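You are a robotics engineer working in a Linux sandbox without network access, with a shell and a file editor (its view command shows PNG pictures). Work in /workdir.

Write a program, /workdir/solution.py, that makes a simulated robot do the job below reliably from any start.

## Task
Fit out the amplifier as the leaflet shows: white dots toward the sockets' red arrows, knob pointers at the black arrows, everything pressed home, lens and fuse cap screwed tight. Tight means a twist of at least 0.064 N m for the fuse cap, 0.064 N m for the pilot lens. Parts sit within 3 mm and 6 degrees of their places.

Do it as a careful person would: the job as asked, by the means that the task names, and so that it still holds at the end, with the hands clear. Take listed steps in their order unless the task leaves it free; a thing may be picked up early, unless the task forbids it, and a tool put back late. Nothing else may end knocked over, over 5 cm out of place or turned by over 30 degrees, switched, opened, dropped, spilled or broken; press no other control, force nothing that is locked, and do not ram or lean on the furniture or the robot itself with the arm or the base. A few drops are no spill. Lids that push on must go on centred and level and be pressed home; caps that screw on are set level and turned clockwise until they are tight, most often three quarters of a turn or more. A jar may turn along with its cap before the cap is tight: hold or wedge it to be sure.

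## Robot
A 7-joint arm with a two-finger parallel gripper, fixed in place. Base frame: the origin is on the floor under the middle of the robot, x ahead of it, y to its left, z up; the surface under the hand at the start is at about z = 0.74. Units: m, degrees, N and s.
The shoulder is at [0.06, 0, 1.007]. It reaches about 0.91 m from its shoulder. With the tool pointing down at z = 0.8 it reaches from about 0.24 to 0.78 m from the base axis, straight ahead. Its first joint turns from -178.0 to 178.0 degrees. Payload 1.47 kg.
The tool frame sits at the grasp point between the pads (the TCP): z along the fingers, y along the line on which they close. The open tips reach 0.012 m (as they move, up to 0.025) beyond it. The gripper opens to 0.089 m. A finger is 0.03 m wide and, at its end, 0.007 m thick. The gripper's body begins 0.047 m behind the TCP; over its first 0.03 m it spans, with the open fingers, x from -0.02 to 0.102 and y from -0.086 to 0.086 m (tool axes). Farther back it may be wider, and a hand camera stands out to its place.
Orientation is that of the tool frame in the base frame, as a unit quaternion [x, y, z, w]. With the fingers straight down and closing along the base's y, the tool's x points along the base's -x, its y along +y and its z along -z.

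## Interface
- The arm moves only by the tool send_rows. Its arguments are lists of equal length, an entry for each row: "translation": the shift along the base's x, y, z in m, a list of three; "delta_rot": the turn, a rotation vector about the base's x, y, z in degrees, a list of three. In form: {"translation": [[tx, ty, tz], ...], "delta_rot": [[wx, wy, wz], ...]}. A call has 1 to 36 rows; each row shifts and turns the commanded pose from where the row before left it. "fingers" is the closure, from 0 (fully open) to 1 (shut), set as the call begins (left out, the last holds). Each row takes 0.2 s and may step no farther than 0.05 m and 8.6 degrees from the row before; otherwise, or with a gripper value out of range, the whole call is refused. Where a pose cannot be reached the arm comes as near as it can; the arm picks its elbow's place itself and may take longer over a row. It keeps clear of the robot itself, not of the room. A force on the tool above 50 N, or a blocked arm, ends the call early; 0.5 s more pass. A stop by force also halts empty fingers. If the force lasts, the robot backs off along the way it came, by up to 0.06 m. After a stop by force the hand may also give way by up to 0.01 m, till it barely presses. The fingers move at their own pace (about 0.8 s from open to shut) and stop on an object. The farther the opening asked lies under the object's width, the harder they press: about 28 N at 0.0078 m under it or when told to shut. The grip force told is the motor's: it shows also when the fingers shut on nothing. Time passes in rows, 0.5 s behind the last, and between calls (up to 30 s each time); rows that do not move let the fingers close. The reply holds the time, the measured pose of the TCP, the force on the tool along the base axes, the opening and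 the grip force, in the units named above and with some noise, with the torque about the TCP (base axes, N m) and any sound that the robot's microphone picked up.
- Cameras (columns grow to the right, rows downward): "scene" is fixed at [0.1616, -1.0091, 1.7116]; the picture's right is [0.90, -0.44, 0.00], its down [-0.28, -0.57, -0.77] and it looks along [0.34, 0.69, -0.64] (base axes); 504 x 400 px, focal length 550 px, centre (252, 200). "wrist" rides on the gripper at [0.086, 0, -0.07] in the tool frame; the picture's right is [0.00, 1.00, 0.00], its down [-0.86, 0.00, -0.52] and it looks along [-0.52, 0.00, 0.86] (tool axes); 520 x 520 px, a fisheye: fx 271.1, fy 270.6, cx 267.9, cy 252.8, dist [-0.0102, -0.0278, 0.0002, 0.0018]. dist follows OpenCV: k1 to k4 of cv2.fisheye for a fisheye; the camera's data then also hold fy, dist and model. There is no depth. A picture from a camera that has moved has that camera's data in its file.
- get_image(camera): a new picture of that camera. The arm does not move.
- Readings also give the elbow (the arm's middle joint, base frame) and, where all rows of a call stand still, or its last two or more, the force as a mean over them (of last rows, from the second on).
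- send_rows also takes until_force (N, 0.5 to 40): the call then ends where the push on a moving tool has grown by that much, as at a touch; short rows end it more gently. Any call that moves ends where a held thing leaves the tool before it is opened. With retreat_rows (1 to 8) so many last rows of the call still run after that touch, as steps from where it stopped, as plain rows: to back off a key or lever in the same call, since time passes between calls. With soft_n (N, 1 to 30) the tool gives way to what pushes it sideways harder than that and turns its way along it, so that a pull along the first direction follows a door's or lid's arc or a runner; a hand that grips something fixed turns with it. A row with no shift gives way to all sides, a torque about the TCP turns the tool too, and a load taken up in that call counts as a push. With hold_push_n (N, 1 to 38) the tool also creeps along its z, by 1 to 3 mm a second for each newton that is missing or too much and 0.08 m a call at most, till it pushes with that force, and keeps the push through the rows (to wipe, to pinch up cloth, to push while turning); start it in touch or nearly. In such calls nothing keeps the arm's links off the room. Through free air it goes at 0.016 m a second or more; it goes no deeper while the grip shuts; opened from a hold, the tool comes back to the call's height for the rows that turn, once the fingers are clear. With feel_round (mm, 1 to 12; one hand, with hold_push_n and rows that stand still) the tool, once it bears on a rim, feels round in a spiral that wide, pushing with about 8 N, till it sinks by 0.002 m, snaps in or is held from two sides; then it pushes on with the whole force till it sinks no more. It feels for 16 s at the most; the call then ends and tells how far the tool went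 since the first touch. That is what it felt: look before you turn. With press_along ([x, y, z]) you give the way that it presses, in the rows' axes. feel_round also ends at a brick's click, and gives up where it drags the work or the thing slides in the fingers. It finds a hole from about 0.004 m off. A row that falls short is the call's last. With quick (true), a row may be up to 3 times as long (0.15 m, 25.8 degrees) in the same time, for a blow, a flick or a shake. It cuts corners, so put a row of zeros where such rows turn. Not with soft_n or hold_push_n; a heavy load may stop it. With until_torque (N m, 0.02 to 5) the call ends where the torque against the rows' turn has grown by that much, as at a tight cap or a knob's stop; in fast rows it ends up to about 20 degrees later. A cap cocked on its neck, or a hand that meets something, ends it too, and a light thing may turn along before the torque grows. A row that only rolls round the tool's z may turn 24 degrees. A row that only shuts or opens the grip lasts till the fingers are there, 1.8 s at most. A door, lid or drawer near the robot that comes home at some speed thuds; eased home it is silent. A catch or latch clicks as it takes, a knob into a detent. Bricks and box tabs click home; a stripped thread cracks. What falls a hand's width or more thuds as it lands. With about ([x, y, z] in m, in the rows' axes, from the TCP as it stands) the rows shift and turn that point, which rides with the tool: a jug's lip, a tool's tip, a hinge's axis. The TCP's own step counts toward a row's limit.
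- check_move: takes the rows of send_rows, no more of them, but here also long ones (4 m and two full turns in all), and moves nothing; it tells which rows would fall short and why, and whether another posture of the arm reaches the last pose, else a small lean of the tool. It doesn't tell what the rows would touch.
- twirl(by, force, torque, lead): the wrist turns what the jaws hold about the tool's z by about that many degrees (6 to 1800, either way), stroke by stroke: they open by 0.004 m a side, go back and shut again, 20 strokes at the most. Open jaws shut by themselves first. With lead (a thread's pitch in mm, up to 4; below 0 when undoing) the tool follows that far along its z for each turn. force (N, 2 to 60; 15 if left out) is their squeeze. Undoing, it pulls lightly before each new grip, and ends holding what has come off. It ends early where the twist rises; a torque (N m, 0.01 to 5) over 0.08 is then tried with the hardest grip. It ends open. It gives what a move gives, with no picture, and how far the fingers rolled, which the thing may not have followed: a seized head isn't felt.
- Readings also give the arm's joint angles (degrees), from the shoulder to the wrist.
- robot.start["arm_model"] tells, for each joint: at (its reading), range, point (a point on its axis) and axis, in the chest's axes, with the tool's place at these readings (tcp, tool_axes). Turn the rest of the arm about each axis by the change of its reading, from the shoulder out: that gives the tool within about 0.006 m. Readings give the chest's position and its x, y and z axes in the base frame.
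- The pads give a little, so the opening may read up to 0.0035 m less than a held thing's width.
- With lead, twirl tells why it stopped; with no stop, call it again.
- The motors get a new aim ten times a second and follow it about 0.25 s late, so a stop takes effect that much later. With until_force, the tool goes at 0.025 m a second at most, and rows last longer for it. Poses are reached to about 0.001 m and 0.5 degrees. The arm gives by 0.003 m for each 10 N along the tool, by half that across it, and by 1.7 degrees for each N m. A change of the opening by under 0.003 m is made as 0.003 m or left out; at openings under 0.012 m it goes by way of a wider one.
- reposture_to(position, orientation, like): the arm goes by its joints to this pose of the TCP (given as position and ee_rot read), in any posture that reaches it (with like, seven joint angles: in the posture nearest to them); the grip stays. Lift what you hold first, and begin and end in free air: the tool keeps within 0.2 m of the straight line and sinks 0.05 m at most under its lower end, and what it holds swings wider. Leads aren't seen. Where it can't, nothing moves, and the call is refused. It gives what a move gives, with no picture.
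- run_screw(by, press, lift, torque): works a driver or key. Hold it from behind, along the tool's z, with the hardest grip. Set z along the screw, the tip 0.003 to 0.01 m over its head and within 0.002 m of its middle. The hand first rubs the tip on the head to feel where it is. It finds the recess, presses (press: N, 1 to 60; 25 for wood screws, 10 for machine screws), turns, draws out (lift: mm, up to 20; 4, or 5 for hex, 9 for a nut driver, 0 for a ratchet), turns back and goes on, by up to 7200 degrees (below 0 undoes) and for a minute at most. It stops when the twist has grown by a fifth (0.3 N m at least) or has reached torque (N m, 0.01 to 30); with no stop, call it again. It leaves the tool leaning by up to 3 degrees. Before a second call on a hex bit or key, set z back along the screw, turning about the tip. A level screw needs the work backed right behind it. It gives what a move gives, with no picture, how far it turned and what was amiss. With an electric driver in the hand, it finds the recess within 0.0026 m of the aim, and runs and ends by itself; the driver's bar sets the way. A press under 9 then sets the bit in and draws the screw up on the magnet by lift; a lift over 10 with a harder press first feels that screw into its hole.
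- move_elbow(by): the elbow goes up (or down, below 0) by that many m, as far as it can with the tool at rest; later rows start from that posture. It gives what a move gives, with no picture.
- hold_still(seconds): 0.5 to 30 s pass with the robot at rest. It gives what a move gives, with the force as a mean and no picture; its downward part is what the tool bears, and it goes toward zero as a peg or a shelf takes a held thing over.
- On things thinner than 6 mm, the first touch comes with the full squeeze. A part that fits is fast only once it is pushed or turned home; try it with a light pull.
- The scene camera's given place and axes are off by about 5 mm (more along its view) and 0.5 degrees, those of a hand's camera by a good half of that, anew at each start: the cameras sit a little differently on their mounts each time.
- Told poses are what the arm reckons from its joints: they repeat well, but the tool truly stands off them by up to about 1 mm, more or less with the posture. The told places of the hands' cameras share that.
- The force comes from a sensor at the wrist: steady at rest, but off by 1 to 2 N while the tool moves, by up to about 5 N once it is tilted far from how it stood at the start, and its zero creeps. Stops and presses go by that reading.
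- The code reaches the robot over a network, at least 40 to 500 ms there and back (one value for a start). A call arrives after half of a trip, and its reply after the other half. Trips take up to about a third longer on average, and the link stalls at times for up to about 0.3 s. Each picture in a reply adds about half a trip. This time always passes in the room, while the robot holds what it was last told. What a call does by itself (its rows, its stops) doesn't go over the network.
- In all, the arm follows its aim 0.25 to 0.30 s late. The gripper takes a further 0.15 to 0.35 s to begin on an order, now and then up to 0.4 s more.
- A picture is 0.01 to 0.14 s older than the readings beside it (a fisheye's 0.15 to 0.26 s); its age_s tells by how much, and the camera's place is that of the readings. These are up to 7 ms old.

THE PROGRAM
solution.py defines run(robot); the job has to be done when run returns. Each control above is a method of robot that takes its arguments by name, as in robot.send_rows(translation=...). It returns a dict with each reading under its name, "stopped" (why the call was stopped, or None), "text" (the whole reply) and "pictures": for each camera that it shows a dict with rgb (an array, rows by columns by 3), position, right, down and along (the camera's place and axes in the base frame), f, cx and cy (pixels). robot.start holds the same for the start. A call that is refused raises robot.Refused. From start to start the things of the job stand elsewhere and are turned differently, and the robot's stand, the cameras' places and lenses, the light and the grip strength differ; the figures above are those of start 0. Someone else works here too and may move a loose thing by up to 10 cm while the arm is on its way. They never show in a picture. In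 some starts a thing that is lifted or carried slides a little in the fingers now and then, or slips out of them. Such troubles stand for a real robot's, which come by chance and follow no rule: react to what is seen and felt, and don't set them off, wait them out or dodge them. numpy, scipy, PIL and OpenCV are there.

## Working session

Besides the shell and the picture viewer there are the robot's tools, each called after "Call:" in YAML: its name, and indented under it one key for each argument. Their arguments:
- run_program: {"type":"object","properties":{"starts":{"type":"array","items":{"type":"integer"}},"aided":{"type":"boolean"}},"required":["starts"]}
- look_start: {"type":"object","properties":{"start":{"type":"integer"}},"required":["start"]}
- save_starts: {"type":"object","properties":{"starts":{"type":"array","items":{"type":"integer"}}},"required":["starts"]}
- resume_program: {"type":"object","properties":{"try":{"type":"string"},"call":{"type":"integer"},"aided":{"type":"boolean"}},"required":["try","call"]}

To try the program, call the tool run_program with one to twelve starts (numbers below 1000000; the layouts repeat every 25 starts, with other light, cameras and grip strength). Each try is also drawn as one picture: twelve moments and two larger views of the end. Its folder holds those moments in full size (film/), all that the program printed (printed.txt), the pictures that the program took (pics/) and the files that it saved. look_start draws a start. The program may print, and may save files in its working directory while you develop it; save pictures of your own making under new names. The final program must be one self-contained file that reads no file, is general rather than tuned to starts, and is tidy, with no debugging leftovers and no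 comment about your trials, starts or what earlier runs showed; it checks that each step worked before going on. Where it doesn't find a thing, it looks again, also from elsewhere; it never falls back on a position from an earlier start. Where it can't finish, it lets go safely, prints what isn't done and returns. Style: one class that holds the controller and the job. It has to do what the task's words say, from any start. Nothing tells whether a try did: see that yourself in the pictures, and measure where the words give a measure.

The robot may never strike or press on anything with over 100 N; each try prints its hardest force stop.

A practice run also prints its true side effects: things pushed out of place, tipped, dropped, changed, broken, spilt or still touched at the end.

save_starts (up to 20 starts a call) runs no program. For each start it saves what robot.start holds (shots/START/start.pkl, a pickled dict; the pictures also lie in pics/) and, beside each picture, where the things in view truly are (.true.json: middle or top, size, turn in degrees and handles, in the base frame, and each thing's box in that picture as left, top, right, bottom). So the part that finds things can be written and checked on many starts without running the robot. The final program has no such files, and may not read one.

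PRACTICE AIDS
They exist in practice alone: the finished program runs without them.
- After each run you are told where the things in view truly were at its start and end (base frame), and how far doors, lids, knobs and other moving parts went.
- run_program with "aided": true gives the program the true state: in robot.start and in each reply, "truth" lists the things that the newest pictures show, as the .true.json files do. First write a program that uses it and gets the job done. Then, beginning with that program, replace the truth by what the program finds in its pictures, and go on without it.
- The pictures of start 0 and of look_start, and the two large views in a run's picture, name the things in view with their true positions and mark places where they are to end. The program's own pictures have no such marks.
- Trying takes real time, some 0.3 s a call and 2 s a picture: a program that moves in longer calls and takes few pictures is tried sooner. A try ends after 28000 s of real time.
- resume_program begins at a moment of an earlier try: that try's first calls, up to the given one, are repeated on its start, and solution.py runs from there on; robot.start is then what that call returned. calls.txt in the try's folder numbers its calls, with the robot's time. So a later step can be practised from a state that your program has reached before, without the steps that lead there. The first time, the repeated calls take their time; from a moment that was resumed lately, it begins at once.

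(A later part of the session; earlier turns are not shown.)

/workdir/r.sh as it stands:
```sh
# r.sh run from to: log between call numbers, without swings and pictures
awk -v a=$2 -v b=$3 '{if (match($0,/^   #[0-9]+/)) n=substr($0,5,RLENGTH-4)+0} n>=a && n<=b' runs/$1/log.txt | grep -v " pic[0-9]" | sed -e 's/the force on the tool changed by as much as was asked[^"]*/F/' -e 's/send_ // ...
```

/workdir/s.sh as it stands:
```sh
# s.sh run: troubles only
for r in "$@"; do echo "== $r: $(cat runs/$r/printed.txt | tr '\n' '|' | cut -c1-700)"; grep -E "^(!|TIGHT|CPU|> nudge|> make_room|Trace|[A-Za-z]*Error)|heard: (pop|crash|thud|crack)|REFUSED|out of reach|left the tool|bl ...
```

Call:
run_program:
  starts: [12,14,16,17,19,20,21,22,23,24]
  aided: true

```text
start 12: the program ran to its end; ended at 2029 s after 1080 calls; force stops 0; side effects: none; picture: runs/025_start12/film.png
truly, at the start (base frame, m): plug-in capacitor middle [0.7, 0.205, 0.789], turned -102.0 degrees; rectifier valve middle [0.718, -0.07, 0.766], turned 161.0 degrees; preamp valve middle [0.703, 0.142, 0.763], turned 169.0 degrees; preamp valve middle [0.625, 0.28, 0.784], turned -105.0 degrees; power valve middle [0.625, -0.245, 0.794], turned -108.0 degrees; power valve middle [0.555, -0.205, 0.763], turned 82.0 degrees; valve shield middle [0.614, 0.352, 0.765], turned 22.0 degrees; valve shield middle [0.683, 0.306, 0.767], turned -131.0 degrees; valve guard middle [0.7, -0.341, 0.77], turned -61.0 degrees; fuse cap middle [0.5, -0.295, 0.76], turned 104.0 degrees; pilot lens middle [0.49, -0.332, 0.757], turned -90.0 degrees; pointer knob middle [0.561, 0.171, 0.756], turned -156.0 degrees; pointer knob middle [0.447, 0.208, 0.753], turned 150.0 degrees; pointer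 knob middle [0.496, 0.343, 0.749], turned 162.0 degrees; amplifier chassis middle [0.565, -0.02, 0.809], turned -90.0 degrees; brown kit board middle [0.605, -0.02, 0.757], turned -90.0 degrees
truly, at the end (base frame, m): plug-in capacitor middle [0.627, 0.012, 0.845], turned -85.0 degrees; rectifier valve middle [0.627, -0.052, 0.855], turned -85.0 degrees; preamp valve middle [0.557, 0.042, 0.84], turned -89.0 degrees; preamp valve middle [0.557, 0.105, 0.84], turned -91.0 degrees; power valve middle [0.556, -0.066, 0.85], turned -91.0 degrees; power valve middle [0.556, -0.12, 0.85], turned -91.0 degrees; valve shield middle [0.557, 0.042, 0.843], turned -157.0 degrees; valve shield middle [0.557, 0.105, 0.843], turned -83.0 degrees; valve guard middle [0.556, -0.093, 0.855], turned -90.0 degrees; fuse cap middle [0.5, -0.138, 0.83], turned 106.0 degrees; pilot lens middle [0.5, -0.075, 0.817], turned -121.0 degrees; pointer knob middle [0.501, -0.01, 0.816], turned -89.0 degrees; pointer knob middle [0.501, 0.045, 0.816], turned -88.0 degrees; pointer knob middle [0.501, 0.1, 0.816], turned -91.0 degrees; amplifier chassis middle [0.565, -0.02, 0.809], turned -90.0 degrees; brown kit board middle [0.605, -0.02, 0.757], turned -90.0 degrees
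the power valve slipped out of the fingers; trying again
the amplifier is fitted out

start 14: the program ran to its end; ended at 2272 s after 1256 calls; force stops 0; side effects: none; picture: runs/025_start14/film.png
truly, at the start (base frame, m): plug-in capacitor middle [0.603, -0.225, 0.765], turned -33.0 degrees; rectifier valve middle [0.517, 0.072, 0.766], turned 0.0 degrees; preamp valve middle [0.396, -0.251, 0.755], turned -171.0 degrees; preamp valve middle [0.506, -0.354, 0.755], turned -118.0 degrees; power valve middle [0.432, 0.114, 0.756], turned 2.0 degrees; power valve middle [0.645, 0.245, 0.794], turned 100.0 degrees; valve shield middle [0.676, -0.312, 0.767], turned -18.0 degrees; valve shield middle [0.433, -0.329, 0.766], turned -175.0 degrees; valve guard middle [0.526, 0.297, 0.789], turned -3.0 degrees; fuse cap middle [0.698, 0.26, 0.76], turned 175.0 degrees; pilot lens middle [0.674, 0.366, 0.757], turned 133.0 degrees; pointer knob middle [0.651, -0.219, 0.756], turned 56.0 degrees; pointer knob middle [0.697, -0.175, 0.756], turned 6.0 degrees; pointer knob middle [0.708, -0.245, 0.756], turned 100.0 degrees; amplifier leaflet middle [0.323, 0.304, 0.873], turned 90.0 degrees; amplifier chassis middle [0.635, 0.02, 0.809], turned 90.0 degrees
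truly, at the end (base frame, m): plug-in capacitor middle [0.573, -0.011, 0.845], turned 89.0 degrees; rectifier valve middle [0.573, 0.053, 0.855], turned 90.0 degrees; preamp valve middle [0.643, -0.041, 0.84], turned 90.0 degrees; power valve middle [0.643, 0.121, 0.85], turned 90.0 degrees; power valve middle [0.643, 0.067, 0.85], turned 91.0 degrees; valve shield middle [0.643, -0.104, 0.843], turned -98.0 degrees; valve shield middle [0.643, -0.041, 0.843], turned 107.0 degrees; valve guard middle [0.643, 0.094, 0.855], turned 90.0 degrees; fuse cap middle [0.699, 0.139, 0.83], turned -91.0 degrees; pilot lens middle [0.699, 0.076, 0.817], turned 14.0 degrees; pointer knob middle [0.699, -0.099, 0.816], turned 91.0 degrees; pointer knob middle [0.699, 0.011, 0.816], turned 91.0 degrees; pointer knob middle [0.699, -0.044, 0.816], turned 92.0 degrees; amplifier chassis middle [0.635, 0.021, 0.809], turned 90.0 degrees; brown kit board middle [0.595, 0.021, 0.757], turned 90.0 degrees; amplifier leaflet middle [0.321, 0.304, 0.873], turned 90.0 degrees
the amplifier is fitted out

start 16: the program ran to its end; ended at 2096 s after 1211 calls; force stops 0; side effects: none; picture: runs/025_start16/film.png
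truly, at the start (base frame, m): plug-in capacitor middle [0.707, 0.263, 0.764], turned 140.0 degrees; rectifier valve middle [0.667, -0.152, 0.765], turned 5.0 degrees; preamp valve middle [0.599, 0.283, 0.763], turned -168.0 degrees; preamp valve middle [0.548, 0.43, 0.763], turned 121.0 degrees; power valve middle [0.691, 0.02, 0.763], turned 147.0 degrees; power valve middle [0.664, -0.348, 0.755], turned -38.0 degrees; valve shield middle [0.657, 0.443, 0.765], turned 174.0 degrees; valve shield middle [0.705, 0.36, 0.767], turned -150.0 degrees; valve guard middle [0.64, -0.225, 0.798], turned 0.0 degrees; fuse cap middle [0.527, -0.159, 0.76], turned 42.0 degrees; pilot lens middle [0.534, -0.234, 0.757], turned 37.0 degrees; pointer knob middle [0.55, 0.29, 0.756], turned -65.0 degrees; pointer knob middle [0.505, 0.303, 0.756], turned 92.0 degrees; pointer knob middle [0.498, 0.38, 0.756], turned 38.0 degrees; amplifier chassis middle [0.565, 0.08, 0.809], turned -90.0 degrees
truly, at the end (base frame, m): plug-in capacitor middle [0.628, 0.112, 0.845], turned -88.0 degrees; rectifier valve middle [0.628, 0.048, 0.855], turned -90.0 degrees; preamp valve middle [0.558, 0.205, 0.84], turned -91.0 degrees; preamp valve middle [0.558, 0.142, 0.84], turned -89.0 degrees; power valve middle [0.558, 0.034, 0.85], turned -90.0 degrees; power valve middle [0.558, -0.02, 0.85], turned -91.0 degrees; valve shield middle [0.558, 0.142, 0.843], turned 87.0 degrees; valve shield middle [0.558, 0.205, 0.843], turned 18.0 degrees; valve guard middle [0.558, 0.007, 0.855], turned 90.0 degrees; fuse cap middle [0.502, -0.038, 0.83], turned -7.0 degrees; pilot lens middle [0.502, 0.025, 0.817], turned -174.0 degrees; pointer knob middle [0.502, 0.09, 0.816], turned -91.0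 degrees; pointer knob middle [0.502, 0.145, 0.816], turned -90.0 degrees; pointer knob middle [0.502, 0.2, 0.816], turned -89.0 degrees; amplifier chassis middle [0.566, 0.08, 0.809], turned -90.0 degrees; brown kit board middle [0.606, 0.08, 0.757], turned -90.0 degrees
the fingers missed the fuse cap; trying again
the amplifier is fitted out

start 17: the program ran to its end; ended at 2128 s after 1171 calls; force stops 0; side effects: none; picture: runs/025_start17/film.png
truly, at the start (base frame, m): plug-in capacitor middle [0.719, 0.146, 0.765], turned 54.0 degrees; rectifier valve middle [0.62, -0.202, 0.765], turned -77.0 degrees; preamp valve middle [0.67, 0.209, 0.763], turned -73.0 degrees; preamp valve middle [0.636, 0.312, 0.763], turned 41.0 degrees; power valve middle [0.746, -0.081, 0.763], turned -164.0 degrees; power valve middle [0.485, -0.498, 0.755], turned -105.0 degrees; valve shield middle [0.764, 0.3, 0.766], turned -1.0 degrees; valve shield middle [0.533, 0.24, 0.768], turned -165.0 degrees; valve guard middle [0.622, -0.313, 0.77], turned -176.0 degrees; fuse cap middle [0.49, -0.28, 0.76], turned -90.0 degrees; pilot lens middle [0.49, -0.332, 0.757], turned -90.0 degrees; pointer knob middle [0.55, 0.19, 0.756], turned -65.0 degrees; pointer knob middle [0.477, 0.176, 0.756], turned 28.0 degrees; pointer knob middle [0.476, 0.325, 0.756], turned -74.0 degrees; amplifier chassis middle [0.565, -0.02, 0.809], turned -90.0 degrees; brown kit board middle [0.605, -0.02, 0.757], turned -90.0 degrees
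truly, at the end (base frame, m): plug-in capacitor middle [0.627, 0.011, 0.845], turned -88.0 degrees; rectifier valve middle [0.627, -0.053, 0.855], turned -90.0 degrees; preamp valve middle [0.557, 0.104, 0.84], turned -90.0 degrees; preamp valve middle [0.557, 0.041, 0.84], turned -91.0 degrees; power valve middle [0.557, -0.067, 0.85], turned -90.0 degrees; power valve middle [0.557, -0.121, 0.85], turned -91.0 degrees; valve shield middle [0.557, 0.104, 0.843], turned -97.0 degrees; valve shield middle [0.557, 0.041, 0.843], turned -40.0 degrees; valve guard middle [0.557, -0.094, 0.855], turned 90.0 degrees; fuse cap middle [0.501, -0.139, 0.83], turned -109.0 degrees; pilot lens middle [0.501, -0.076, 0.817], turned -100.0 degrees; pointer knob middle [0.501, 0.044, 0.816], turned -89.0 degrees; pointer knob middle [0.501, -0.011, 0.816], turned -91.0 degrees; pointer knob middle [0.501, 0.099, 0.816], turned -91.0 degrees; amplifier chassis middle [0.565, -0.021, 0.809], turned -90.0 degrees; brown kit board middle [0.605, -0.021, 0.757], turned -90.0 degrees
the amplifier is fitted out

start 19: the program ran to its end; ended at 2148 s after 1170 calls; force stops 0; side effects: none; picture: runs/025_start19/film.png
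truly, at the start (base frame, m): plug-in capacitor middle [0.728, 0.049, 0.764], turned -118.0 degrees; rectifier valve middle [0.77, -0.193, 0.766], turned -47.0 degrees; preamp valve middle [0.646, 0.094, 0.763], turned 171.0 degrees; preamp valve middle [0.612, 0.143, 0.763], turned -129.0 degrees; power valve middle [0.803, -0.339, 0.762], turned -50.0 degrees; power valve middle [0.418, -0.513, 0.755], turned -134.0 degrees; valve shield middle [0.594, 0.215, 0.767], turned 133.0 degrees; valve shield middle [0.721, 0.172, 0.767], turned 130.0 degrees; valve guard middle [0.58, -0.409, 0.77], turned -110.0 degrees; fuse cap middle [0.511, -0.383, 0.76], turned -81.0 degrees; pilot lens middle [0.545, -0.466, 0.757], turned -89.0 degrees; pointer knob middle [0.6, 0.09, 0.756], turned -65.0 degrees; pointer knob middle [0.553, 0.083, 0.756], turned 24.0 degrees; pointer knob middle [0.533, 0.171, 0.756], turned -153.0 degrees; amplifier chassis middle [0.615, -0.12, 0.809], turned -90.0 degrees; brown kit board middle [0.655, -0.12, 0.757], turned -90.0 degrees
truly, at the end (base frame, m): plug-in capacitor middle [0.677, -0.088, 0.845], turned -89.0 degrees; rectifier valve middle [0.677, -0.152, 0.855], turned -88.0 degrees; power valve middle [0.607, -0.166, 0.85], turned -90.0 degrees; power valve middle [0.607, -0.22, 0.85], turned -89.0 degrees; valve shield middle [0.607, -0.058, 0.843], turned 98.0 degrees; valve shield middle [0.607, 0.005, 0.843], turned -22.0 degrees; valve guard middle [0.607, -0.193, 0.855], turned -90.0 degrees; fuse cap middle [0.551, -0.238, 0.83], turned -95.0 degrees; pilot lens middle [0.551, -0.175, 0.817], turned -58.0 degrees; pointer knob middle [0.551, -0.055, 0.816], turned -90.0 degrees; pointer knob middle [0.551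, -0.11, 0.816], turned -90.0 degrees; pointer knob middle [0.551, 0.0, 0.816], turned -90.0 degrees; amplifier chassis middle [0.615, -0.12, 0.809], turned -90.0 degrees; brown kit board middle [0.655, -0.12, 0.757], turned -90.0 degrees; amplifier leaflet middle [0.93, -0.37, 0.873], turned -90.0 degrees
the amplifier is fitted out

start 20: the program ran to its end; ended at 2115 s after 1197 calls; force stops 0; side effects: none; picture: runs/025_start20/film.png
truly, at the start (base frame, m): plug-in capacitor middle [0.644, 0.11, 0.765], turned -89.0 degrees; rectifier valve middle [0.71, -0.256, 0.766], turned 77.0 degrees; preamp valve middle [0.834, 0.168, 0.755], turned 162.0 degrees; preamp valve middle [0.643, 0.197, 0.763], turned -98.0 degrees; power valve middle [0.705, -0.185, 0.763], turned 144.0 degrees; power valve middle [0.555, -0.295, 0.794], turned -80.0 degrees; valve shield middle [0.752, 0.287, 0.766], turned 77.0 degrees; valve shield middle [0.671, 0.3, 0.759], turned 84.0 degrees; valve guard middle [0.663, -0.353, 0.77], turned -69.0 degrees; fuse cap middle [0.463, -0.334, 0.76], turned -131.0 degrees; pilot lens middle [0.455, -0.426, 0.753], turned 74.0 degrees; pointer knob middle [0.526, 0.116, 0.756], turned -13.0 degrees; pointer knob middle [0.443, 0.176, 0.749], turned 63.0 degrees; pointer knob middle [0.469, 0.226, 0.756], turned 105.0 degrees; amplifier chassis middle [0.565, -0.07, 0.809], turned -90.0 degrees; brown kit board middle [0.605, -0.07, 0.757], turned -90.0 degrees
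truly, at the end (base frame, m): cartridge fuse middle [0.494, -0.184, 0.822], turned -130.0 degrees; plug-in capacitor middle [0.624, -0.038, 0.845], turned -93.0 degrees; rectifier valve middle [0.622, -0.102, 0.855], turned -87.0 degrees; preamp valve middle [0.555, -0.006, 0.84], turned -93.0 degrees; preamp valve middle [0.557, 0.057, 0.84], turned -93.0 degrees; power valve middle [0.55, -0.168, 0.85], turned -92.0 degrees; power valve middle [0.552, -0.114, 0.85], turned -92.0 degrees; valve shield middle [0.555, -0.006, 0.843], turned -74.0 degrees; valve shield middle [0.557, 0.057, 0.843], turned -9.0 degrees; valve guard middle [0.551, -0.141, 0.855], turned 88.0 degrees; fuse cap middle [0.463, -0.334, 0.76], turned -131.0 degrees; pilot lens middle [0.495, -0.121, 0.817], turned -64.0 degrees; pointer knob middle [0.526, 0.116, 0.756], turned -13.0 degrees; pointer knob middle [0.443, 0.176, 0.749], turned 63.0 degrees; pointer knob middle [0.463, 0.224, 0.756], turned 108.0 degrees; amplifier chassis middle [0.561, -0.068, 0.809], turned -92.0 degrees
a move was stopped: the held thing left the tool; the commanded pose is now the measured one; trying again
the guard slipped out of the fingers; trying again
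the fuse didn't go into its place; trying again
the lens didn't catch its thread; trying again
the lens didn't catch its thread; trying again
no clear way for the arm; trying again
no clear way for the arm; trying again
the lens didn't come free; trying again
the lens didn't come free; trying again
not done: lens, fuse cap, knob, knob, knob

start 21: the program ran to its end; ended at 2444 s after 1254 calls; force stops 0; side effects: none; picture: runs/025_start21/film.png
truly, at the start (base frame, m): plug-in capacitor middle [0.717, 0.026, 0.764], turned -163.0 degrees; rectifier valve middle [0.756, -0.179, 0.766], turned -4.0 degrees; preamp valve middle [0.65, 0.027, 0.763], turned -58.0 degrees; preamp valve middle [0.902, 0.133, 0.755], turned -174.0 degrees; power valve middle [0.742, -0.338, 0.763], turned 110.0 degrees; power valve middle [0.39, -0.357, 0.755], turned 158.0 degrees; valve shield middle [0.537, 0.163, 0.767], turned 101.0 degrees; valve shield middle [0.736, 0.148, 0.767], turned -169.0 degrees; valve guard middle [0.69, -0.475, 0.798], turned 0.0 degrees; fuse cap middle [0.51, -0.442, 0.76], turned 123.0 degrees; pilot lens middle [0.522, -0.504, 0.757], turned 178.0 degrees; pointer knob middle [0.594, 0.071, 0.756], turned 39.0 degrees; pointer knob middle [0.566, 0.024, 0.756], turned -40.0 degrees; pointer knob middle [0.542, 0.095, 0.756], turned -80.0 degrees; amplifier chassis middle [0.615, -0.17, 0.809], turned -90.0 degrees
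truly, at the end (base frame, m): plug-in capacitor middle [0.676, -0.137, 0.845], turned -90.0 degrees; rectifier valve middle [0.676, -0.201, 0.855], turned -92.0 degrees; power valve middle [0.606, -0.215, 0.85], turned -89.0 degrees; power valve middle [0.605, -0.269, 0.85], turned -90.0 degrees; valve shield middle [0.606, -0.107, 0.843], turned 24.0 degrees; valve shield middle [0.606, -0.044, 0.843], turned -83.0 degrees; valve guard middle [0.605, -0.241, 0.854], turned 90.0 degrees; fuse cap middle [0.549, -0.286, 0.83], turned 165.0 degrees; pilot lens middle [0.55, -0.223, 0.817], turned -150.0 degrees; pointer knob middle [0.55, -0.103, 0.816], turned -91.0 degrees; pointer knob middle [0.55, -0.048, 0.816], turned -89.0 degrees; pointer knob middle [0.55, -0.158, 0.816], turned -90.0 degrees; amplifier chassis middle [0.614, -0.169, 0.809], turned -90.0 degrees; brown kit board middle [0.654, -0.169, 0.757], turned -90.0 degrees; amplifier leaflet middle [0.93, -0.42, 0.873], turned -90.0 degrees
the amplifier is fitted out

start 22: the program ran to its end; ended at 1985 s after 1186 calls; force stops 0; side effects: none; picture: runs/025_start22/film.png
truly, at the start (base frame, m): plug-in capacitor middle [0.738, 0.158, 0.764], turned 87.0 degrees; rectifier valve middle [0.73, -0.23, 0.766], turned 114.0 degrees; preamp valve middle [0.693, 0.042, 0.763], turned 110.0 degrees; preamp valve middle [0.425, 0.094, 0.755], turned -128.0 degrees; power valve middle [0.733, -0.027, 0.763], turned -66.0 degrees; power valve middle [0.447, -0.349, 0.761], turned -126.0 degrees; valve shield middle [0.744, 0.225, 0.767], turned 173.0 degrees; valve shield middle [0.627, 0.383, 0.759], turned 89.0 degrees; valve guard middle [0.64, -0.425, 0.798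], turned 0.0 degrees; fuse cap middle [0.5, -0.367, 0.76], turned -116.0 degrees; pilot lens middle [0.494, -0.469, 0.757], turned -101.0 degrees; pointer knob middle [0.523, 0.071, 0.756], turned 157.0 degrees; pointer knob middle [0.44, 0.056, 0.749], turned 29.0 degrees; pointer knob middle [0.486, 0.201, 0.756], turned 44.0 degrees
truly, at the end (base frame, m): plug-in capacitor middle [0.627, -0.088, 0.845], turned -91.0 degrees; rectifier valve middle [0.627, -0.152, 0.855], turned -89.0 degrees; power valve middle [0.557, -0.166, 0.85], turned -89.0 degrees; power valve middle [0.556, -0.22, 0.85], turned -90.0 degrees; valve shield middle [0.557, 0.005, 0.843], turned 39.0 degrees; valve shield middle [0.557, -0.058, 0.843], turned -171.0 degrees; valve guard middle [0.557, -0.193, 0.855], turned 90.0 degrees; fuse cap middle [0.5, -0.238, 0.83], turned -157.0 degrees; pilot lens middle [0.501, -0.175, 0.817], turned -166.0 degrees; pointer knob middle [0.501, -0.055, 0.816], turned -90.0 degrees; pointer knob middle [0.501, -0.11, 0.816], turned -89.0 degrees; pointer knob middle [0.501, 0.0, 0.816], turned -91.0 degrees; amplifier chassis middle [0.565, -0.12, 0.809], turned -90.0 degrees; brown kit board middle [0.605, -0.12, 0.757], turned -90.0 degrees; amplifier leaflet middle [0.88, -0.37, 0.873], turned -90.0 degrees
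a move was stopped: the held thing left the tool; the commanded pose is now the measured one; trying again
the preamp valve slipped out of the fingers; trying again
the fingers met something on their way to the shield; trying again
the amplifier is fitted out

start 23: the program ran to its end; ended at 2223 s after 1230 calls; force stops 0; side effects: none; picture: runs/025_start23/film.png
truly, at the start (base frame, m): plug-in capacitor middle [0.708, 0.046, 0.765], turned 84.0 degrees; rectifier valve middle [0.717, -0.315, 0.766], turned -70.0 degrees; preamp valve middle [0.657, 0.144, 0.763], turned -100.0 degrees; preamp valve middle [0.738, 0.172, 0.763], turned -137.0 degrees; power valve middle [0.733, -0.183, 0.763], turned -41.0 degrees; power valve middle [0.537, -0.37, 0.763], turned 48.0 degrees; valve shield middle [0.549, 0.223, 0.767], turned -129.0 degrees; valve shield middle [0.474, 0.245, 0.765], turned 91.0 degrees; valve guard middle [0.667, -0.432, 0.77], turned -121.0 degrees; fuse cap middle [0.49, -0.38, 0.76], turned -90.0 degrees; pilot lens middle [0.465, -0.442, 0.757], turned 115.0 degrees; pointer knob middle [0.55, 0.09, 0.756], turned -65.0 degrees; pointer knob middle [0.492, 0.09, 0.756], turned -130.0 degrees; pointer knob middle [0.445, 0.15, 0.753], turned 80.0 degrees; red patch lead middle [0.701, 0.327, 0.742]
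truly, at the end (base frame, m): plug-in capacitor middle [0.627, -0.088, 0.845], turned -89.0 degrees; rectifier valve middle [0.627, -0.152, 0.855], turned -90.0 degrees; power valve middle [0.557, -0.166, 0.85], turned -91.0 degrees; power valve middle [0.557, -0.22, 0.85], turned -91.0 degrees; valve shield middle [0.557, 0.005, 0.843], turned -81.0 degrees; valve shield middle [0.557, -0.058, 0.843], turned -68.0 degrees; valve guard middle [0.557, -0.193, 0.855], turned 90.0 degrees; fuse cap middle [0.501, -0.238, 0.83], turned 135.0 degrees; pilot lens middle [0.501, -0.175, 0.817], turned -70.0 degrees; pointer knob middle [0.501, 0.0, 0.816], turned -88.0 degrees; pointer knob middle [0.501, -0.055, 0.816], turned -91.0 degrees; pointer knob middle [0.501, -0.11, 0.816], turned -90.0 degrees; amplifier chassis middle [0.565, -0.12, 0.809], turned -90.0 degrees; brown kit board middle [0.605, -0.12, 0.757], turned -90.0 degrees; amplifier leaflet middle [0.88, -0.37, 0.873], turned -90.0 degrees
no way to take the guard; trying again
the amplifier is fitted out

start 24: the program ran to its end; ended at 1752 s after 819 calls; force stops 0; side effects: none; picture: runs/025_start24/film.png
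truly, at the start (base frame, m): plug-in capacitor middle [0.72, 0.329, 0.765], turned -61.0 degrees; rectifier valve middle [0.654, -0.061, 0.766], turned 5.0 degrees; preamp valve middle [0.612, 0.436, 0.763], turned -155.0 degrees; preamp valve middle [0.439, 0.485, 0.759], turned -134.0 degrees; power valve middle [0.701, 0.141, 0.763], turned -41.0 degrees; power valve middle [0.348, -0.06, 0.755], turned 157.0 degrees; valve shield middle [0.595, 0.508, 0.768], turned 115.0 degrees; valve shield middle [0.696, 0.511, 0.767], turned 148.0 degrees; valve guard middle [0.723, -0.01, 0.77], turned 86.0 degrees; fuse cap middle [0.513, -0.091, 0.76], turned 8.0 degrees; pilot lens middle [0.495, -0.166, 0.757], turned -159.0 degrees; pointer knob middle [0.55, 0.39, 0.756], turned -65.0 degrees; pointer knob middle [0.459, 0.385, 0.756], turned -14.0 degrees; pointer knob middle [0.501, 0.463, 0.756], turned -123.0 degrees; amplifier chassis middle [0.565, 0.18, 0.809], turned -90.0 degrees; brown kit board middle [0.605, 0.18, 0.757], turned -90.0 degrees
truly, at the end (base frame, m): cartridge fuse middle [0.49, -0.03, 0.764], turned -90.0 degrees; plug-in capacitor middle [0.627, 0.212, 0.845], turned -91.0 degrees; rectifier valve middle [0.627, 0.148, 0.855], turned -89.0 degrees; power valve middle [0.557, 0.134, 0.85], turned -90.0 degrees; power valve middle [0.557, 0.08, 0.85], turned -91.0 degrees; valve shield middle [0.557, 0.305, 0.843], turned -77.0 degrees; valve shield middle [0.557, 0.242, 0.843], turned -37.0 degrees; valve guard middle [0.735, -0.012, 0.78], turned 89.0 degrees; fuse cap middle [0.513, -0.091, 0.76], turned 8.0 degrees; pilot lens middle [0.495, -0.166, 0.757], turned -159.0 degrees; pointer knob middle [0.55, 0.39, 0.756], turned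 -65.0 degrees; pointer knob middle [0.459, 0.385, 0.756], turned -14.0 degrees; pointer knob middle [0.501, 0.463, 0.756], turned -123.0 degrees; amplifier chassis middle [0.565, 0.18, 0.809], turned -90.0 degrees; brown kit board middle [0.605, 0.18, 0.757], turned -90.0 degrees
no way to take the guard; trying again
no way to take the guard; trying again
no way to take the guard; trying again
no way to take the guard; trying again
no way to take the guard; trying again
no way to take the guard; trying again
not done: guard, fuse, lens, fuse cap, knob, knob, knob
```

```bash
cd /workdir
cp -r src src_c7; sh s.sh 025_start12 025_start14 025_start16 025_start17 025_start19 025_start20 025_start21 025_start22 025_start23 025_start24
```

```text
== 025_start12: the power valve slipped out of the fingers; trying again|the amplifier is fitted out|
   #322 t596 send_ K[  20.5 -194.7  823.7] F[ 0.6  0.8 -0.9] w20.8/0 {'until_force': 15} ['stopped in row 8: the held thing left the tool; the command
! take the power valve slipped out of the fingers
! push_on the power valve slipped out of the fingers
> make_room power valve call 334
> nudge power valve call 334
TIGHT 727.7087521091158
TIGHT 714.7870504945347
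CPU 176.94292801 RSS 424
== 025_start14: the amplifier is fitted out|
> make_room rectifier call 47
> nudge rectifier call 47
   REFUSED reposture_to it found no way there; nothing moved
> make_room power valve call 420
> nudge power valve call 420
> make_room power valve call 436
> nudge power valve call 436
> make_room power valve call 450
> nudge power valve call 450
> make_room power valve call 466
> nudge power valve call 466
> make_room power valve call 479
> nudge power valve call 479
TIGHT 723.6471766978034
TIGHT 713.0818485673061
CPU 202.085565123 RSS 428
== 025_start16: the fingers missed the fuse cap; trying again|the amplifier is fitted out|
TIGHT 718.8679274260829
! take the fingers missed the fuse cap
! screw_on the fingers missed the fuse cap
TIGHT 718.0878845113095
CPU 179.917475645 RSS 418
== 025_start17: the amplifier is fitted out|
> make_room rectifier call 49
> nudge rectifier call 49
> make_room rectifier call 62
   REFUSED reposture_to it found no way there; nothing moved
TIGHT 724.4001556504309
TIGHT 727.2319353355199
CPU 202.782663546 RSS 427
== 025_start19: the amplifier is fitted out|
TIGHT 714.8589757669282
TIGHT 712.0998168885277
CPU 194.463651917 RSS 419
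== 025_start20: a move was stopped: the held thing left the tool; the commanded pose is now the measured one; trying again|the guard slipped out of the fingers; trying again|the fuse didn't go into its place; trying again|the lens didn't catch its thread; trying again|the lens didn't catch its thread; trying again|no clear way for the arm; trying again|no clear way for the arm; trying again|the lens didn't come free; trying again|the lens didn't come free; trying again|not done: lens, fuse cap, knob, knob, knob|
   #121 t233 send_ K[ 61.2 -32.1 929.2] F[-0.3  0.1  0.5] w0.0/15  ['heard: pop']
   #143 t269 swing K[-29. 379. 848.] q[ 33  24   1 106  -3  48  16] dq17 ['stopped: the held thing left the tool; the commanded pose is now the measur
! lower a move was stopped: the held thing left the tool; the commanded pose is now the measured one
! push_on a move was stopped: the held thing left the tool; the commanded pose is now the measured one
   REFUSED reposture_to it found no way there; nothing moved
! take the guard slipped out of the fingers
! push_on the guard slipped out of the fingers
   #733 t1285 send_ K[  65.  -260.4  837. ] F[-0.5  0.2  0.4] w42.0/0 {'until_force': 15} ['stopped in row 1: the held thing left the tool; the comman
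! seat the fuse didn't go into its place
! insert_fuse the fuse didn't go into its place
! screw_on the lens didn't catch its thread
   REFUSED reposture_to it found no way there; nothing moved
! screw_on the lens didn't catch its thread
   REFUSED reposture_to it found no way there; nothing moved
TIGHT 832.0576624544626
! press no clear way for the arm
! screw_on no clear way for the arm
! check_chassis no clear way for the arm
! take the lens didn't come free
! screw_on the lens didn't come free
   #1162 t2079 swing K[-59. -52. 865.] q[-19   0   2 140  18  28 -47] dq2 ['stopped: the held thing left the tool; the commanded pose is now the measu
! lower a move was stopped: the held thing left the tool; the commanded pose is now the measured one
! take the lens didn't come free
! screw_on the lens didn't come free
   #1181 t2103 send_ K[-68.  -58.9 865.7] F[ 1.6 -1.9  2.4] w11.6/0 {'until_force': 25} ['stopped in row 7: the held thing left the tool; the commande
CPU 198.03050793 RSS 486
== 025_start21: the amplifier is fitted out|
> make_room preamp valve call 230
> nudge preamp valve call 230
   REFUSED reposture_to it found no way there; nothing moved
TIGHT 711.4754298169571
   #949 t1863 send_ K[ -66.5 -121.   849.8] F[ 2.2 -1.5  0. ] w20.7/27 {'fingers': 0.867} ['heard: pop']
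TIGHT 727.2964371083224
CPU 180.821699345 RSS 427
== 025_start22: a move was stopped: the held thing left the tool; the commanded pose is now the measured one; trying again|the preamp valve slipped out of the fingers; trying again|the fingers met something on their way to the shield; trying again|the amplifier is fitted out|
   #79 t138 swing K[-277. -295.  811.] q[ -77   23    0  119   47   61 -136] dq16 ['stopped: the held thing left the tool; the commanded pose is now t
! lower a move was stopped: the held thing left the tool; the commanded pose is now the measured one
! seat a move was stopped: the held thing left the tool; the commanded pose is now the measured one
! push_on a move was stopped: the held thing left the tool; the commanded pose is now the measured one
   #313 t524 send_ K[-136.1  213.1  803. ] F[-0.2  0.3  0.5] w18.8/0 {'until_force': 15} ['stopped in row 6: the held thing left the tool; the command
! take the preamp valve slipped out of the fingers
! push_on the preamp valve slipped out of the fingers
! take the fingers met something on their way to the shield
! push_on the fingers met something on their way to the shield
TIGHT 725.7893541419976
TIGHT 711.7266926796674
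CPU 191.768682604 RSS 416
== 025_start23: no way to take the guard; trying again|the amplifier is fitted out|
> make_room guard call 673
> nudge guard call 673
! make_room no way to take the guard
! push_on no way to take the guard
   REFUSED reposture_to it found no way there; nothing moved
TIGHT 722.4196266261616
TIGHT 717.5812692753041
CPU 235.429943061 RSS 505
== 025_start24: no way to take the guard; trying again|no way to take the guard; trying again|no way to take the guard; trying again|no way to take the guard; trying again|no way to take the guard; trying again|no way to take the guard; trying again|not done: guard, fuse, lens, fuse cap, knob, knob, knob|
> make_room guard call 730
> nudge guard call 730
! make_room no way to take the guard
! push_on no way to take the guard
> make_room guard call 751
> nudge guard call 751
! make_room no way to take the guard
! push_on no way to take the guard
> make_room guard call 765
> nudge guard call 765
! make_room no way to take the guard
! push_on no way to take the guard
> make_room guard call 780
> nudge guard call 780
! make_room no way to take the guard
! push_on no way to take the guard
> make_room guard call 795
> nudge guard call 795
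! make_room no way to take the guard
! push_on no way to take the guard
> make_room guard call 810
> nudge guard call 810
! make_room no way to take the guard
! push_on no way to take the guard
CPU 288.983782227 RSS 549
```

View /workdir/runs/025_start20/film.png

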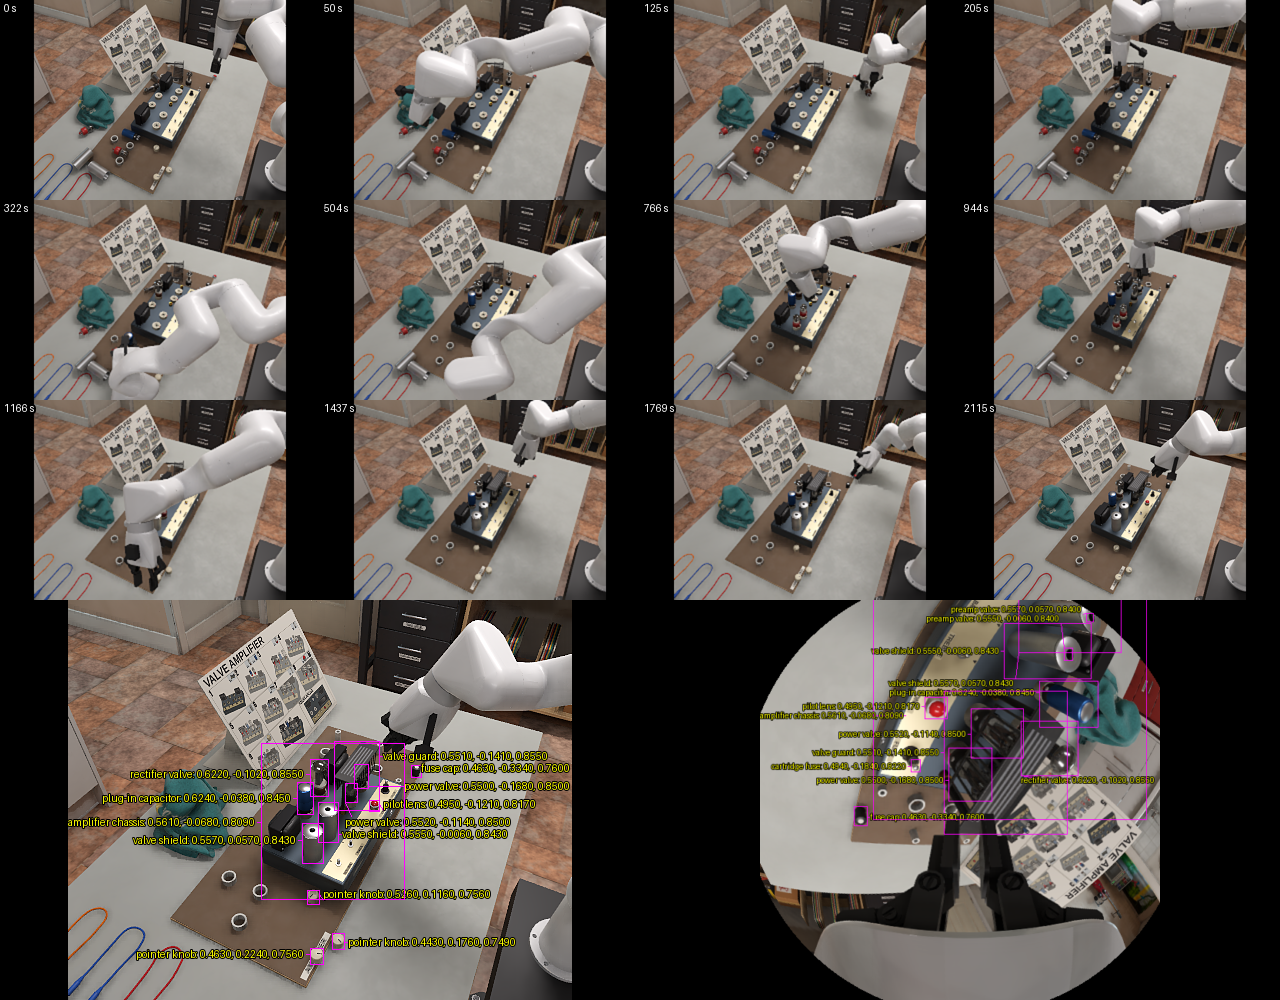

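```bash
cd /workdir && grep -E "^[<>!MT]" runs/025_start20/log.txt | cut -c1-170 | awk '/push_on guard/{p=1} p' | grep -v "^< confirm" | head -120
```

```text
> push_on guard [ -8. -73. 803.] 50 9 call 716
< locate . K[  99.9 -281.5  770.5] tilt 91 head -69.3 q0.91 TRUE d[-2.1 -2.2 -1.4] tilt 90 yaw -69.0 ft [0.748, 0.792] cpu3
< plan_hop guard hop(9.4/0.0 rest) lean 14>75 end K[-195. -135.  808.] pitch 90  cpu9
> take guard hop(9.4/0.0 rest) call 724
! take the guard slipped out of the fingers
! push_on the guard slipped out of the fingers
> recover call 731
MOVED valve guard [ 100.8 -282.7  769.1] tilt 90 yaw -70.0 call 738
< check_chassis  [565.7 -68.8   0.9] -0.12 
> push_on guard [ -8. -73. 803.] 50 9 call 738
< locate . K[ 101.8 -280.8  770. ] tilt 89 head -69.8 q0.92 TRUE d[-0.9 -2.2 -1. ] tilt 90 yaw -70.0 ft [0.748, 0.792] cpu3
< plan_hop guard hop(9.5/0.0 rest) lean 30>60 end K[-195. -135.  808.] pitch 90  cpu9
> take guard hop(9.5/0.0 rest) call 746
< lower  above -0.0 
MOVED valve guard [-193.4 -134.6  806.1] tilt 89 yaw -152.0 call 764
< locate . K[-192.3 -132.6  806.7] tilt 88 head -154.2 q0.86 TRUE d[-1.2 -2.  -0.6] tilt 89 yaw -152.0 ft [0.738, 0.876] 
< plan_hop guard hop(4.0/0.0 final) lean 73>15 end K[ -8. -73. 854.] pitch 15  cpu8
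> take guard hop(4.0/0.0 final) call 767
< lower  above 0.9 
< seat  above 0.9 
< press 1.10 {'snap'} 
MOVED valve guard [ -8.6 -74.2 854.1] tilt 0 yaw 90.0 call 797
< check_chassis  [565.  -69.4   0.9] -0.10 
> insert_fuse fuse [ -64. -118.  806.] 19 12 call 797
< locate . K[ -74.5 -209.1  765. ] tilt 0 head -0.1 q0.51 TRUE d[-0.1 -1.6 -1.9] tilt 0 yaw -90.0 ft [0.748, 0.78] 
< plan_hop fuse hop(1.2/0.0 final) lean 0>0 end K[ -64. -118.  822.] pitch 0  
> take fuse hop(1.2/0.0 final) call 805
< lower  above 17.2 
! seat the fuse didn't go into its place
! insert_fuse the fuse didn't go into its place
> recover call 832
< lower  above -0.3 
< seat  above -0.3 
< check_chassis  [565.  -69.    0.9] -0.02 
> insert_fuse fuse [ -64. -118.  806.] 19 12 call 844
< locate . K[ -74.8 -209.4  765. ] tilt 0 head -0.1 q0.51 TRUE d[-0.1 -1.6 -1.9] tilt 0 yaw -51.0 ft [0.748, 0.78] cpu2
< plan_hop fuse hop(1.8/0.0 final) lean 15>15 end K[ -64. -118.  822.] pitch 15  
> take fuse hop(1.8/0.0 final) call 852
< lower  above 18.3 
< seat  above 1.3 
< press -0.10 set() 
MOVED cartridge fuse [ -64.  -119.   821.1] tilt 0 yaw -129.0 call 873
< check_chassis  [565.3 -69.    0.9] -0.06 
> screw_on lens [-64. -55. 807.] 12 5.20 call 873
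< locate . K[-109.  -356.8  755.8] tilt 7 head -0.0 q0.57 TRUE d[-1.  -0.3 -3.8] tilt 29 yaw 75.0 ft [0.739, 0.768] 
< plan_screw lens hop(11.4/11.1 final) lean 19>15 end K[-64. -55. 816.] pitch 15 50.0 
> take lens hop(11.4/11.1 final) call 879
< lower  above 12.2 
! screw_on the lens didn't catch its thread
> recover call 905
< lower  above 1.9 
< check_chassis  [565.2 -69.4   0.9] -0.05 
> screw_on lens [-64. -55. 807.] 12 5.20 call 918
< locate . K[-110.9 -357.6  749.5] tilt 0 head -150.1 q0.50 TRUE d[ 0.  -1.1  2.6] tilt 27 yaw 70.0 ft [0.739, 0.767] 
< plan_screw lens hop(14.8/13.5 final) lean 45>45 end K[-64. -55. 816.] pitch 45 55.0 
> take lens hop(14.8/13.5 final) call 924
< lower  above 6.7 
! screw_on the lens didn't catch its thread
> recover call 969
< lower  above 0.6 
MOVED pilot lens [-111.9 -358.7  752.1] tilt 27 yaw 73.0 call 987
< check_chassis  [565.3 -69.4   0.9] 0.01 
> screw_on lens [-64. -55. 807.] 12 5.20 call 987
< locate . K[-111.7 -357.   753.4] tilt 25 head -120.3 q0.58 TRUE d[-0.6 -1.5 -1.4] tilt 27 yaw 73.0 ft [0.739, 0.767] 
< plan_hop lens hop(4.0/0.0 final) lean 24>0 end K[-195. -284.  750.] pitch 0  cpu3
> take lens hop(4.0/0.0 rest) call 993
< lower  above 0.4 
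MOVED pilot lens [-196.3 -284.5  749.1] tilt 0 yaw -3.0 call 1007
< locate . K[-195.2 -283.3  749.5] tilt 0 head -0.0 q0.61 TRUE d[-1.2 -1.2 -0.4] tilt 0 yaw -3.0 ft [0.74, 0.759] 
< plan_screw lens hop(15.0/13.5 final) lean 60>60 end K[-64. -55. 816.] pitch 60 65.0 
> take lens hop(15.0/13.5 final) call 1010
< lower  above 4.5 
TIGHT 832.0576624544626
! press no clear way for the arm
! screw_on no clear way for the arm
> recover call 1136
! check_chassis no clear way for the arm
> recover call 1138
MOVED pilot lens [-64.3 -56.5 816.1] tilt 0 yaw -63.0 call 1147
< check_chassis  [565.2 -69.5   0.9] -0.06 
> screw_on lens [-64. -55. 807.] 12 5.20 call 1147
< locate . K[-63.5 -54.  813.5] tilt 0 head 0.0 q0.54 TRUE d[-0.7 -2.6  2.6] tilt 0 yaw -63.0 ft [0.807, 0.826] 
< plan_screw lens hop(16.5/14.1 final) lean 15>15 end K[-64. -55. 816.] pitch 15 50.0 
> take lens hop(16.5/14.1 final) call 1153
! take the lens didn't come free
! screw_on the lens didn't come free
> recover call 1159
! lower a move was stopped: the held thing left the tool; the commanded pose is now the measured one
MOVED cartridge fuse [ -71.1 -114.6  821.1] tilt 0 yaw -130.0 call 1166
MOVED plug-in capacitor [ 58.7  31.5 844.1] tilt 0 yaw -93.0 call 1166
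MOVED rectifier valve [ 56.8 -32.5 854.1] tilt 0 yaw -87.0 call 1166
MOVED preamp valve [-10.3  63.5 839.1] tilt 0 yaw -93.0 call 1166
MOVED power valve [-15.1 -98.5 849.1] tilt 0 yaw -92.0 call 1166
MOVED power valve [-13.2 -44.5 849.1] tilt 0 yaw -92.0 call 1166
MOVED valve shield [-10.3  63.5 842.1] tilt 0 yaw -74.0 call 1166
MOVED valve guard [-14.2 -71.5 854.1] tilt 0 yaw 88.0 call 1166
MOVED pilot lens [-69.2 -51.6 816.1] tilt 0 yaw -64.0 call 1166
MOVED amplifier chassis [ -4.2   1.5 808.1] tilt 0 yaw -92.0 call 1166
< check_chassis  [561.  -66.7   0.9] -1.65 
> screw_on lens [-64. -55. 807.] 12 5.20 call 1166
< locate . K[-63.5 -54.  813.5] tilt 0 head 0.0 q0.56 TRUE d[-0.  -2.1  2.6] tilt 0 yaw -64.0 ft [0.807, 0.826] 
< plan_screw lens hop(17.7/16.2 final) lean 45>45 end K[-64. -55. 816.] pitch 45 60.0 
> take lens hop(17.7/16.2 final) call 1172
! take the lens didn't come free
! screw_on the lens didn't come free
> recover call 1179
```

```bash
cd /workdir && sh r.sh 025_start20 108 146
```

```text
 #108 t208 K[ 62.2 -32.4 894.2] F[-0.4 0.4 -0.2] w37.2/23 u5 
 #109 t212 K[ 61.8 -31.8 877.8] F[0. 0.5 1.1] w37.2/22 u4 S18
< lower above 0.4 
< seat above 0.4 
 #110 t214 K[ 62. -32. 877.7] F[-0.2 0.3 0.4] w44.8/0 g 
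 #111 t215 K[ 62.2 -31.9 928.6] F[-0.3 0. -0.2] w44.8/0 
 #113 t218 K[ 62.5 -31.9 953.5] F[-0.4 0. 0.1] w0.0/15 g 
 #114 t220 K[ 62.5 -32.2 937.2] F[0. 0.2 0.4] w0.0/16 u5 
 #115 t224 K[ 62.8 -32.2 930.5] F[-0.1 0.6 1.1] w0.0/16 u3 S17
 #117 t226 K[ 62.1 -32.2 930.1] F[0.2 0.5 7.1] w0.0/22 
 #118 t228 K[ 62.1 -32.2 930. ] F[-0.1 0.3 13.6] w0.0/22 
 #119 t230 K[ 62. -32.2 929.9] F[-0.4 0.1 19.4] w0.0/22 
 #120 t231 K[ 61.8 -32.2 929.1] F[ 2.3 0.2 22.6] w0.0/22 ['heard: snap']
 #121 t233 K[ 61.2 -32.1 929.2] F[-0.3 0.1 0.5] w0.0/15 ['heard: pop']
 #122 t234 K[ 61.5 -32.4 953.2] F[0. 0.4 0.3] w0.0/15 ['heard: snap']
< press 0.70 {'pop', 'snap'} 
MOVED rectifier valve [ 61.8 -33.2 854.1] tilt 0 yaw -85.0 call 126
< check_chassis [565.5 -69. 0.9] -0.07 
> push_on capacitor [ 62. 32. 805.5] 13 7 call 126
< locate . K[ 78.2 181.3 764. ] tilt 90 head 88.6 q0.69 TRUE d[ 0. -2.2 0.1] tilt 90 yaw -89.0 ft [0.741, 0.788] 
< plan_hop capac hop(inf/0.0 final) lean 89>0 end K[135. 226. 789.] pitch 0 
< plan_escape capac hop(1.5/0.0 rest) lean 7>0 end K[-195. 405. 756.] pitch 89 cpu4
> take capac hop(1.5/0.0 rest) call 134
 #135 t256 K[ 74.7 216.2 869.9] F[-0.8 0.7 0.1] w40.8/0 g 
< confirm True here 0.61 near 0.61 
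 #140 t263 K[115.9 184.6 783.1] F[0.1 0.4 0.2] w40.8/0 u7 
 #141 t265 K[116. 184.6 783.5] F[0. 0.1 0.3] w32.8/28 g 
 #142 t267 K[116.2 185.2 823.7] F[-0.3 0. -0.4] w32.8/27 u15 
! lower a move was stopped: the held thing left the tool; the commanded pose is now the measured one
! push_on a move was stopped: the held thing left the tool; the commanded pose is now the measured one
> recover call 143
 #145 t272 K[-20.3 363.6 876. ] F[0. 0.3 0.2] w23.6/0 u15 
```

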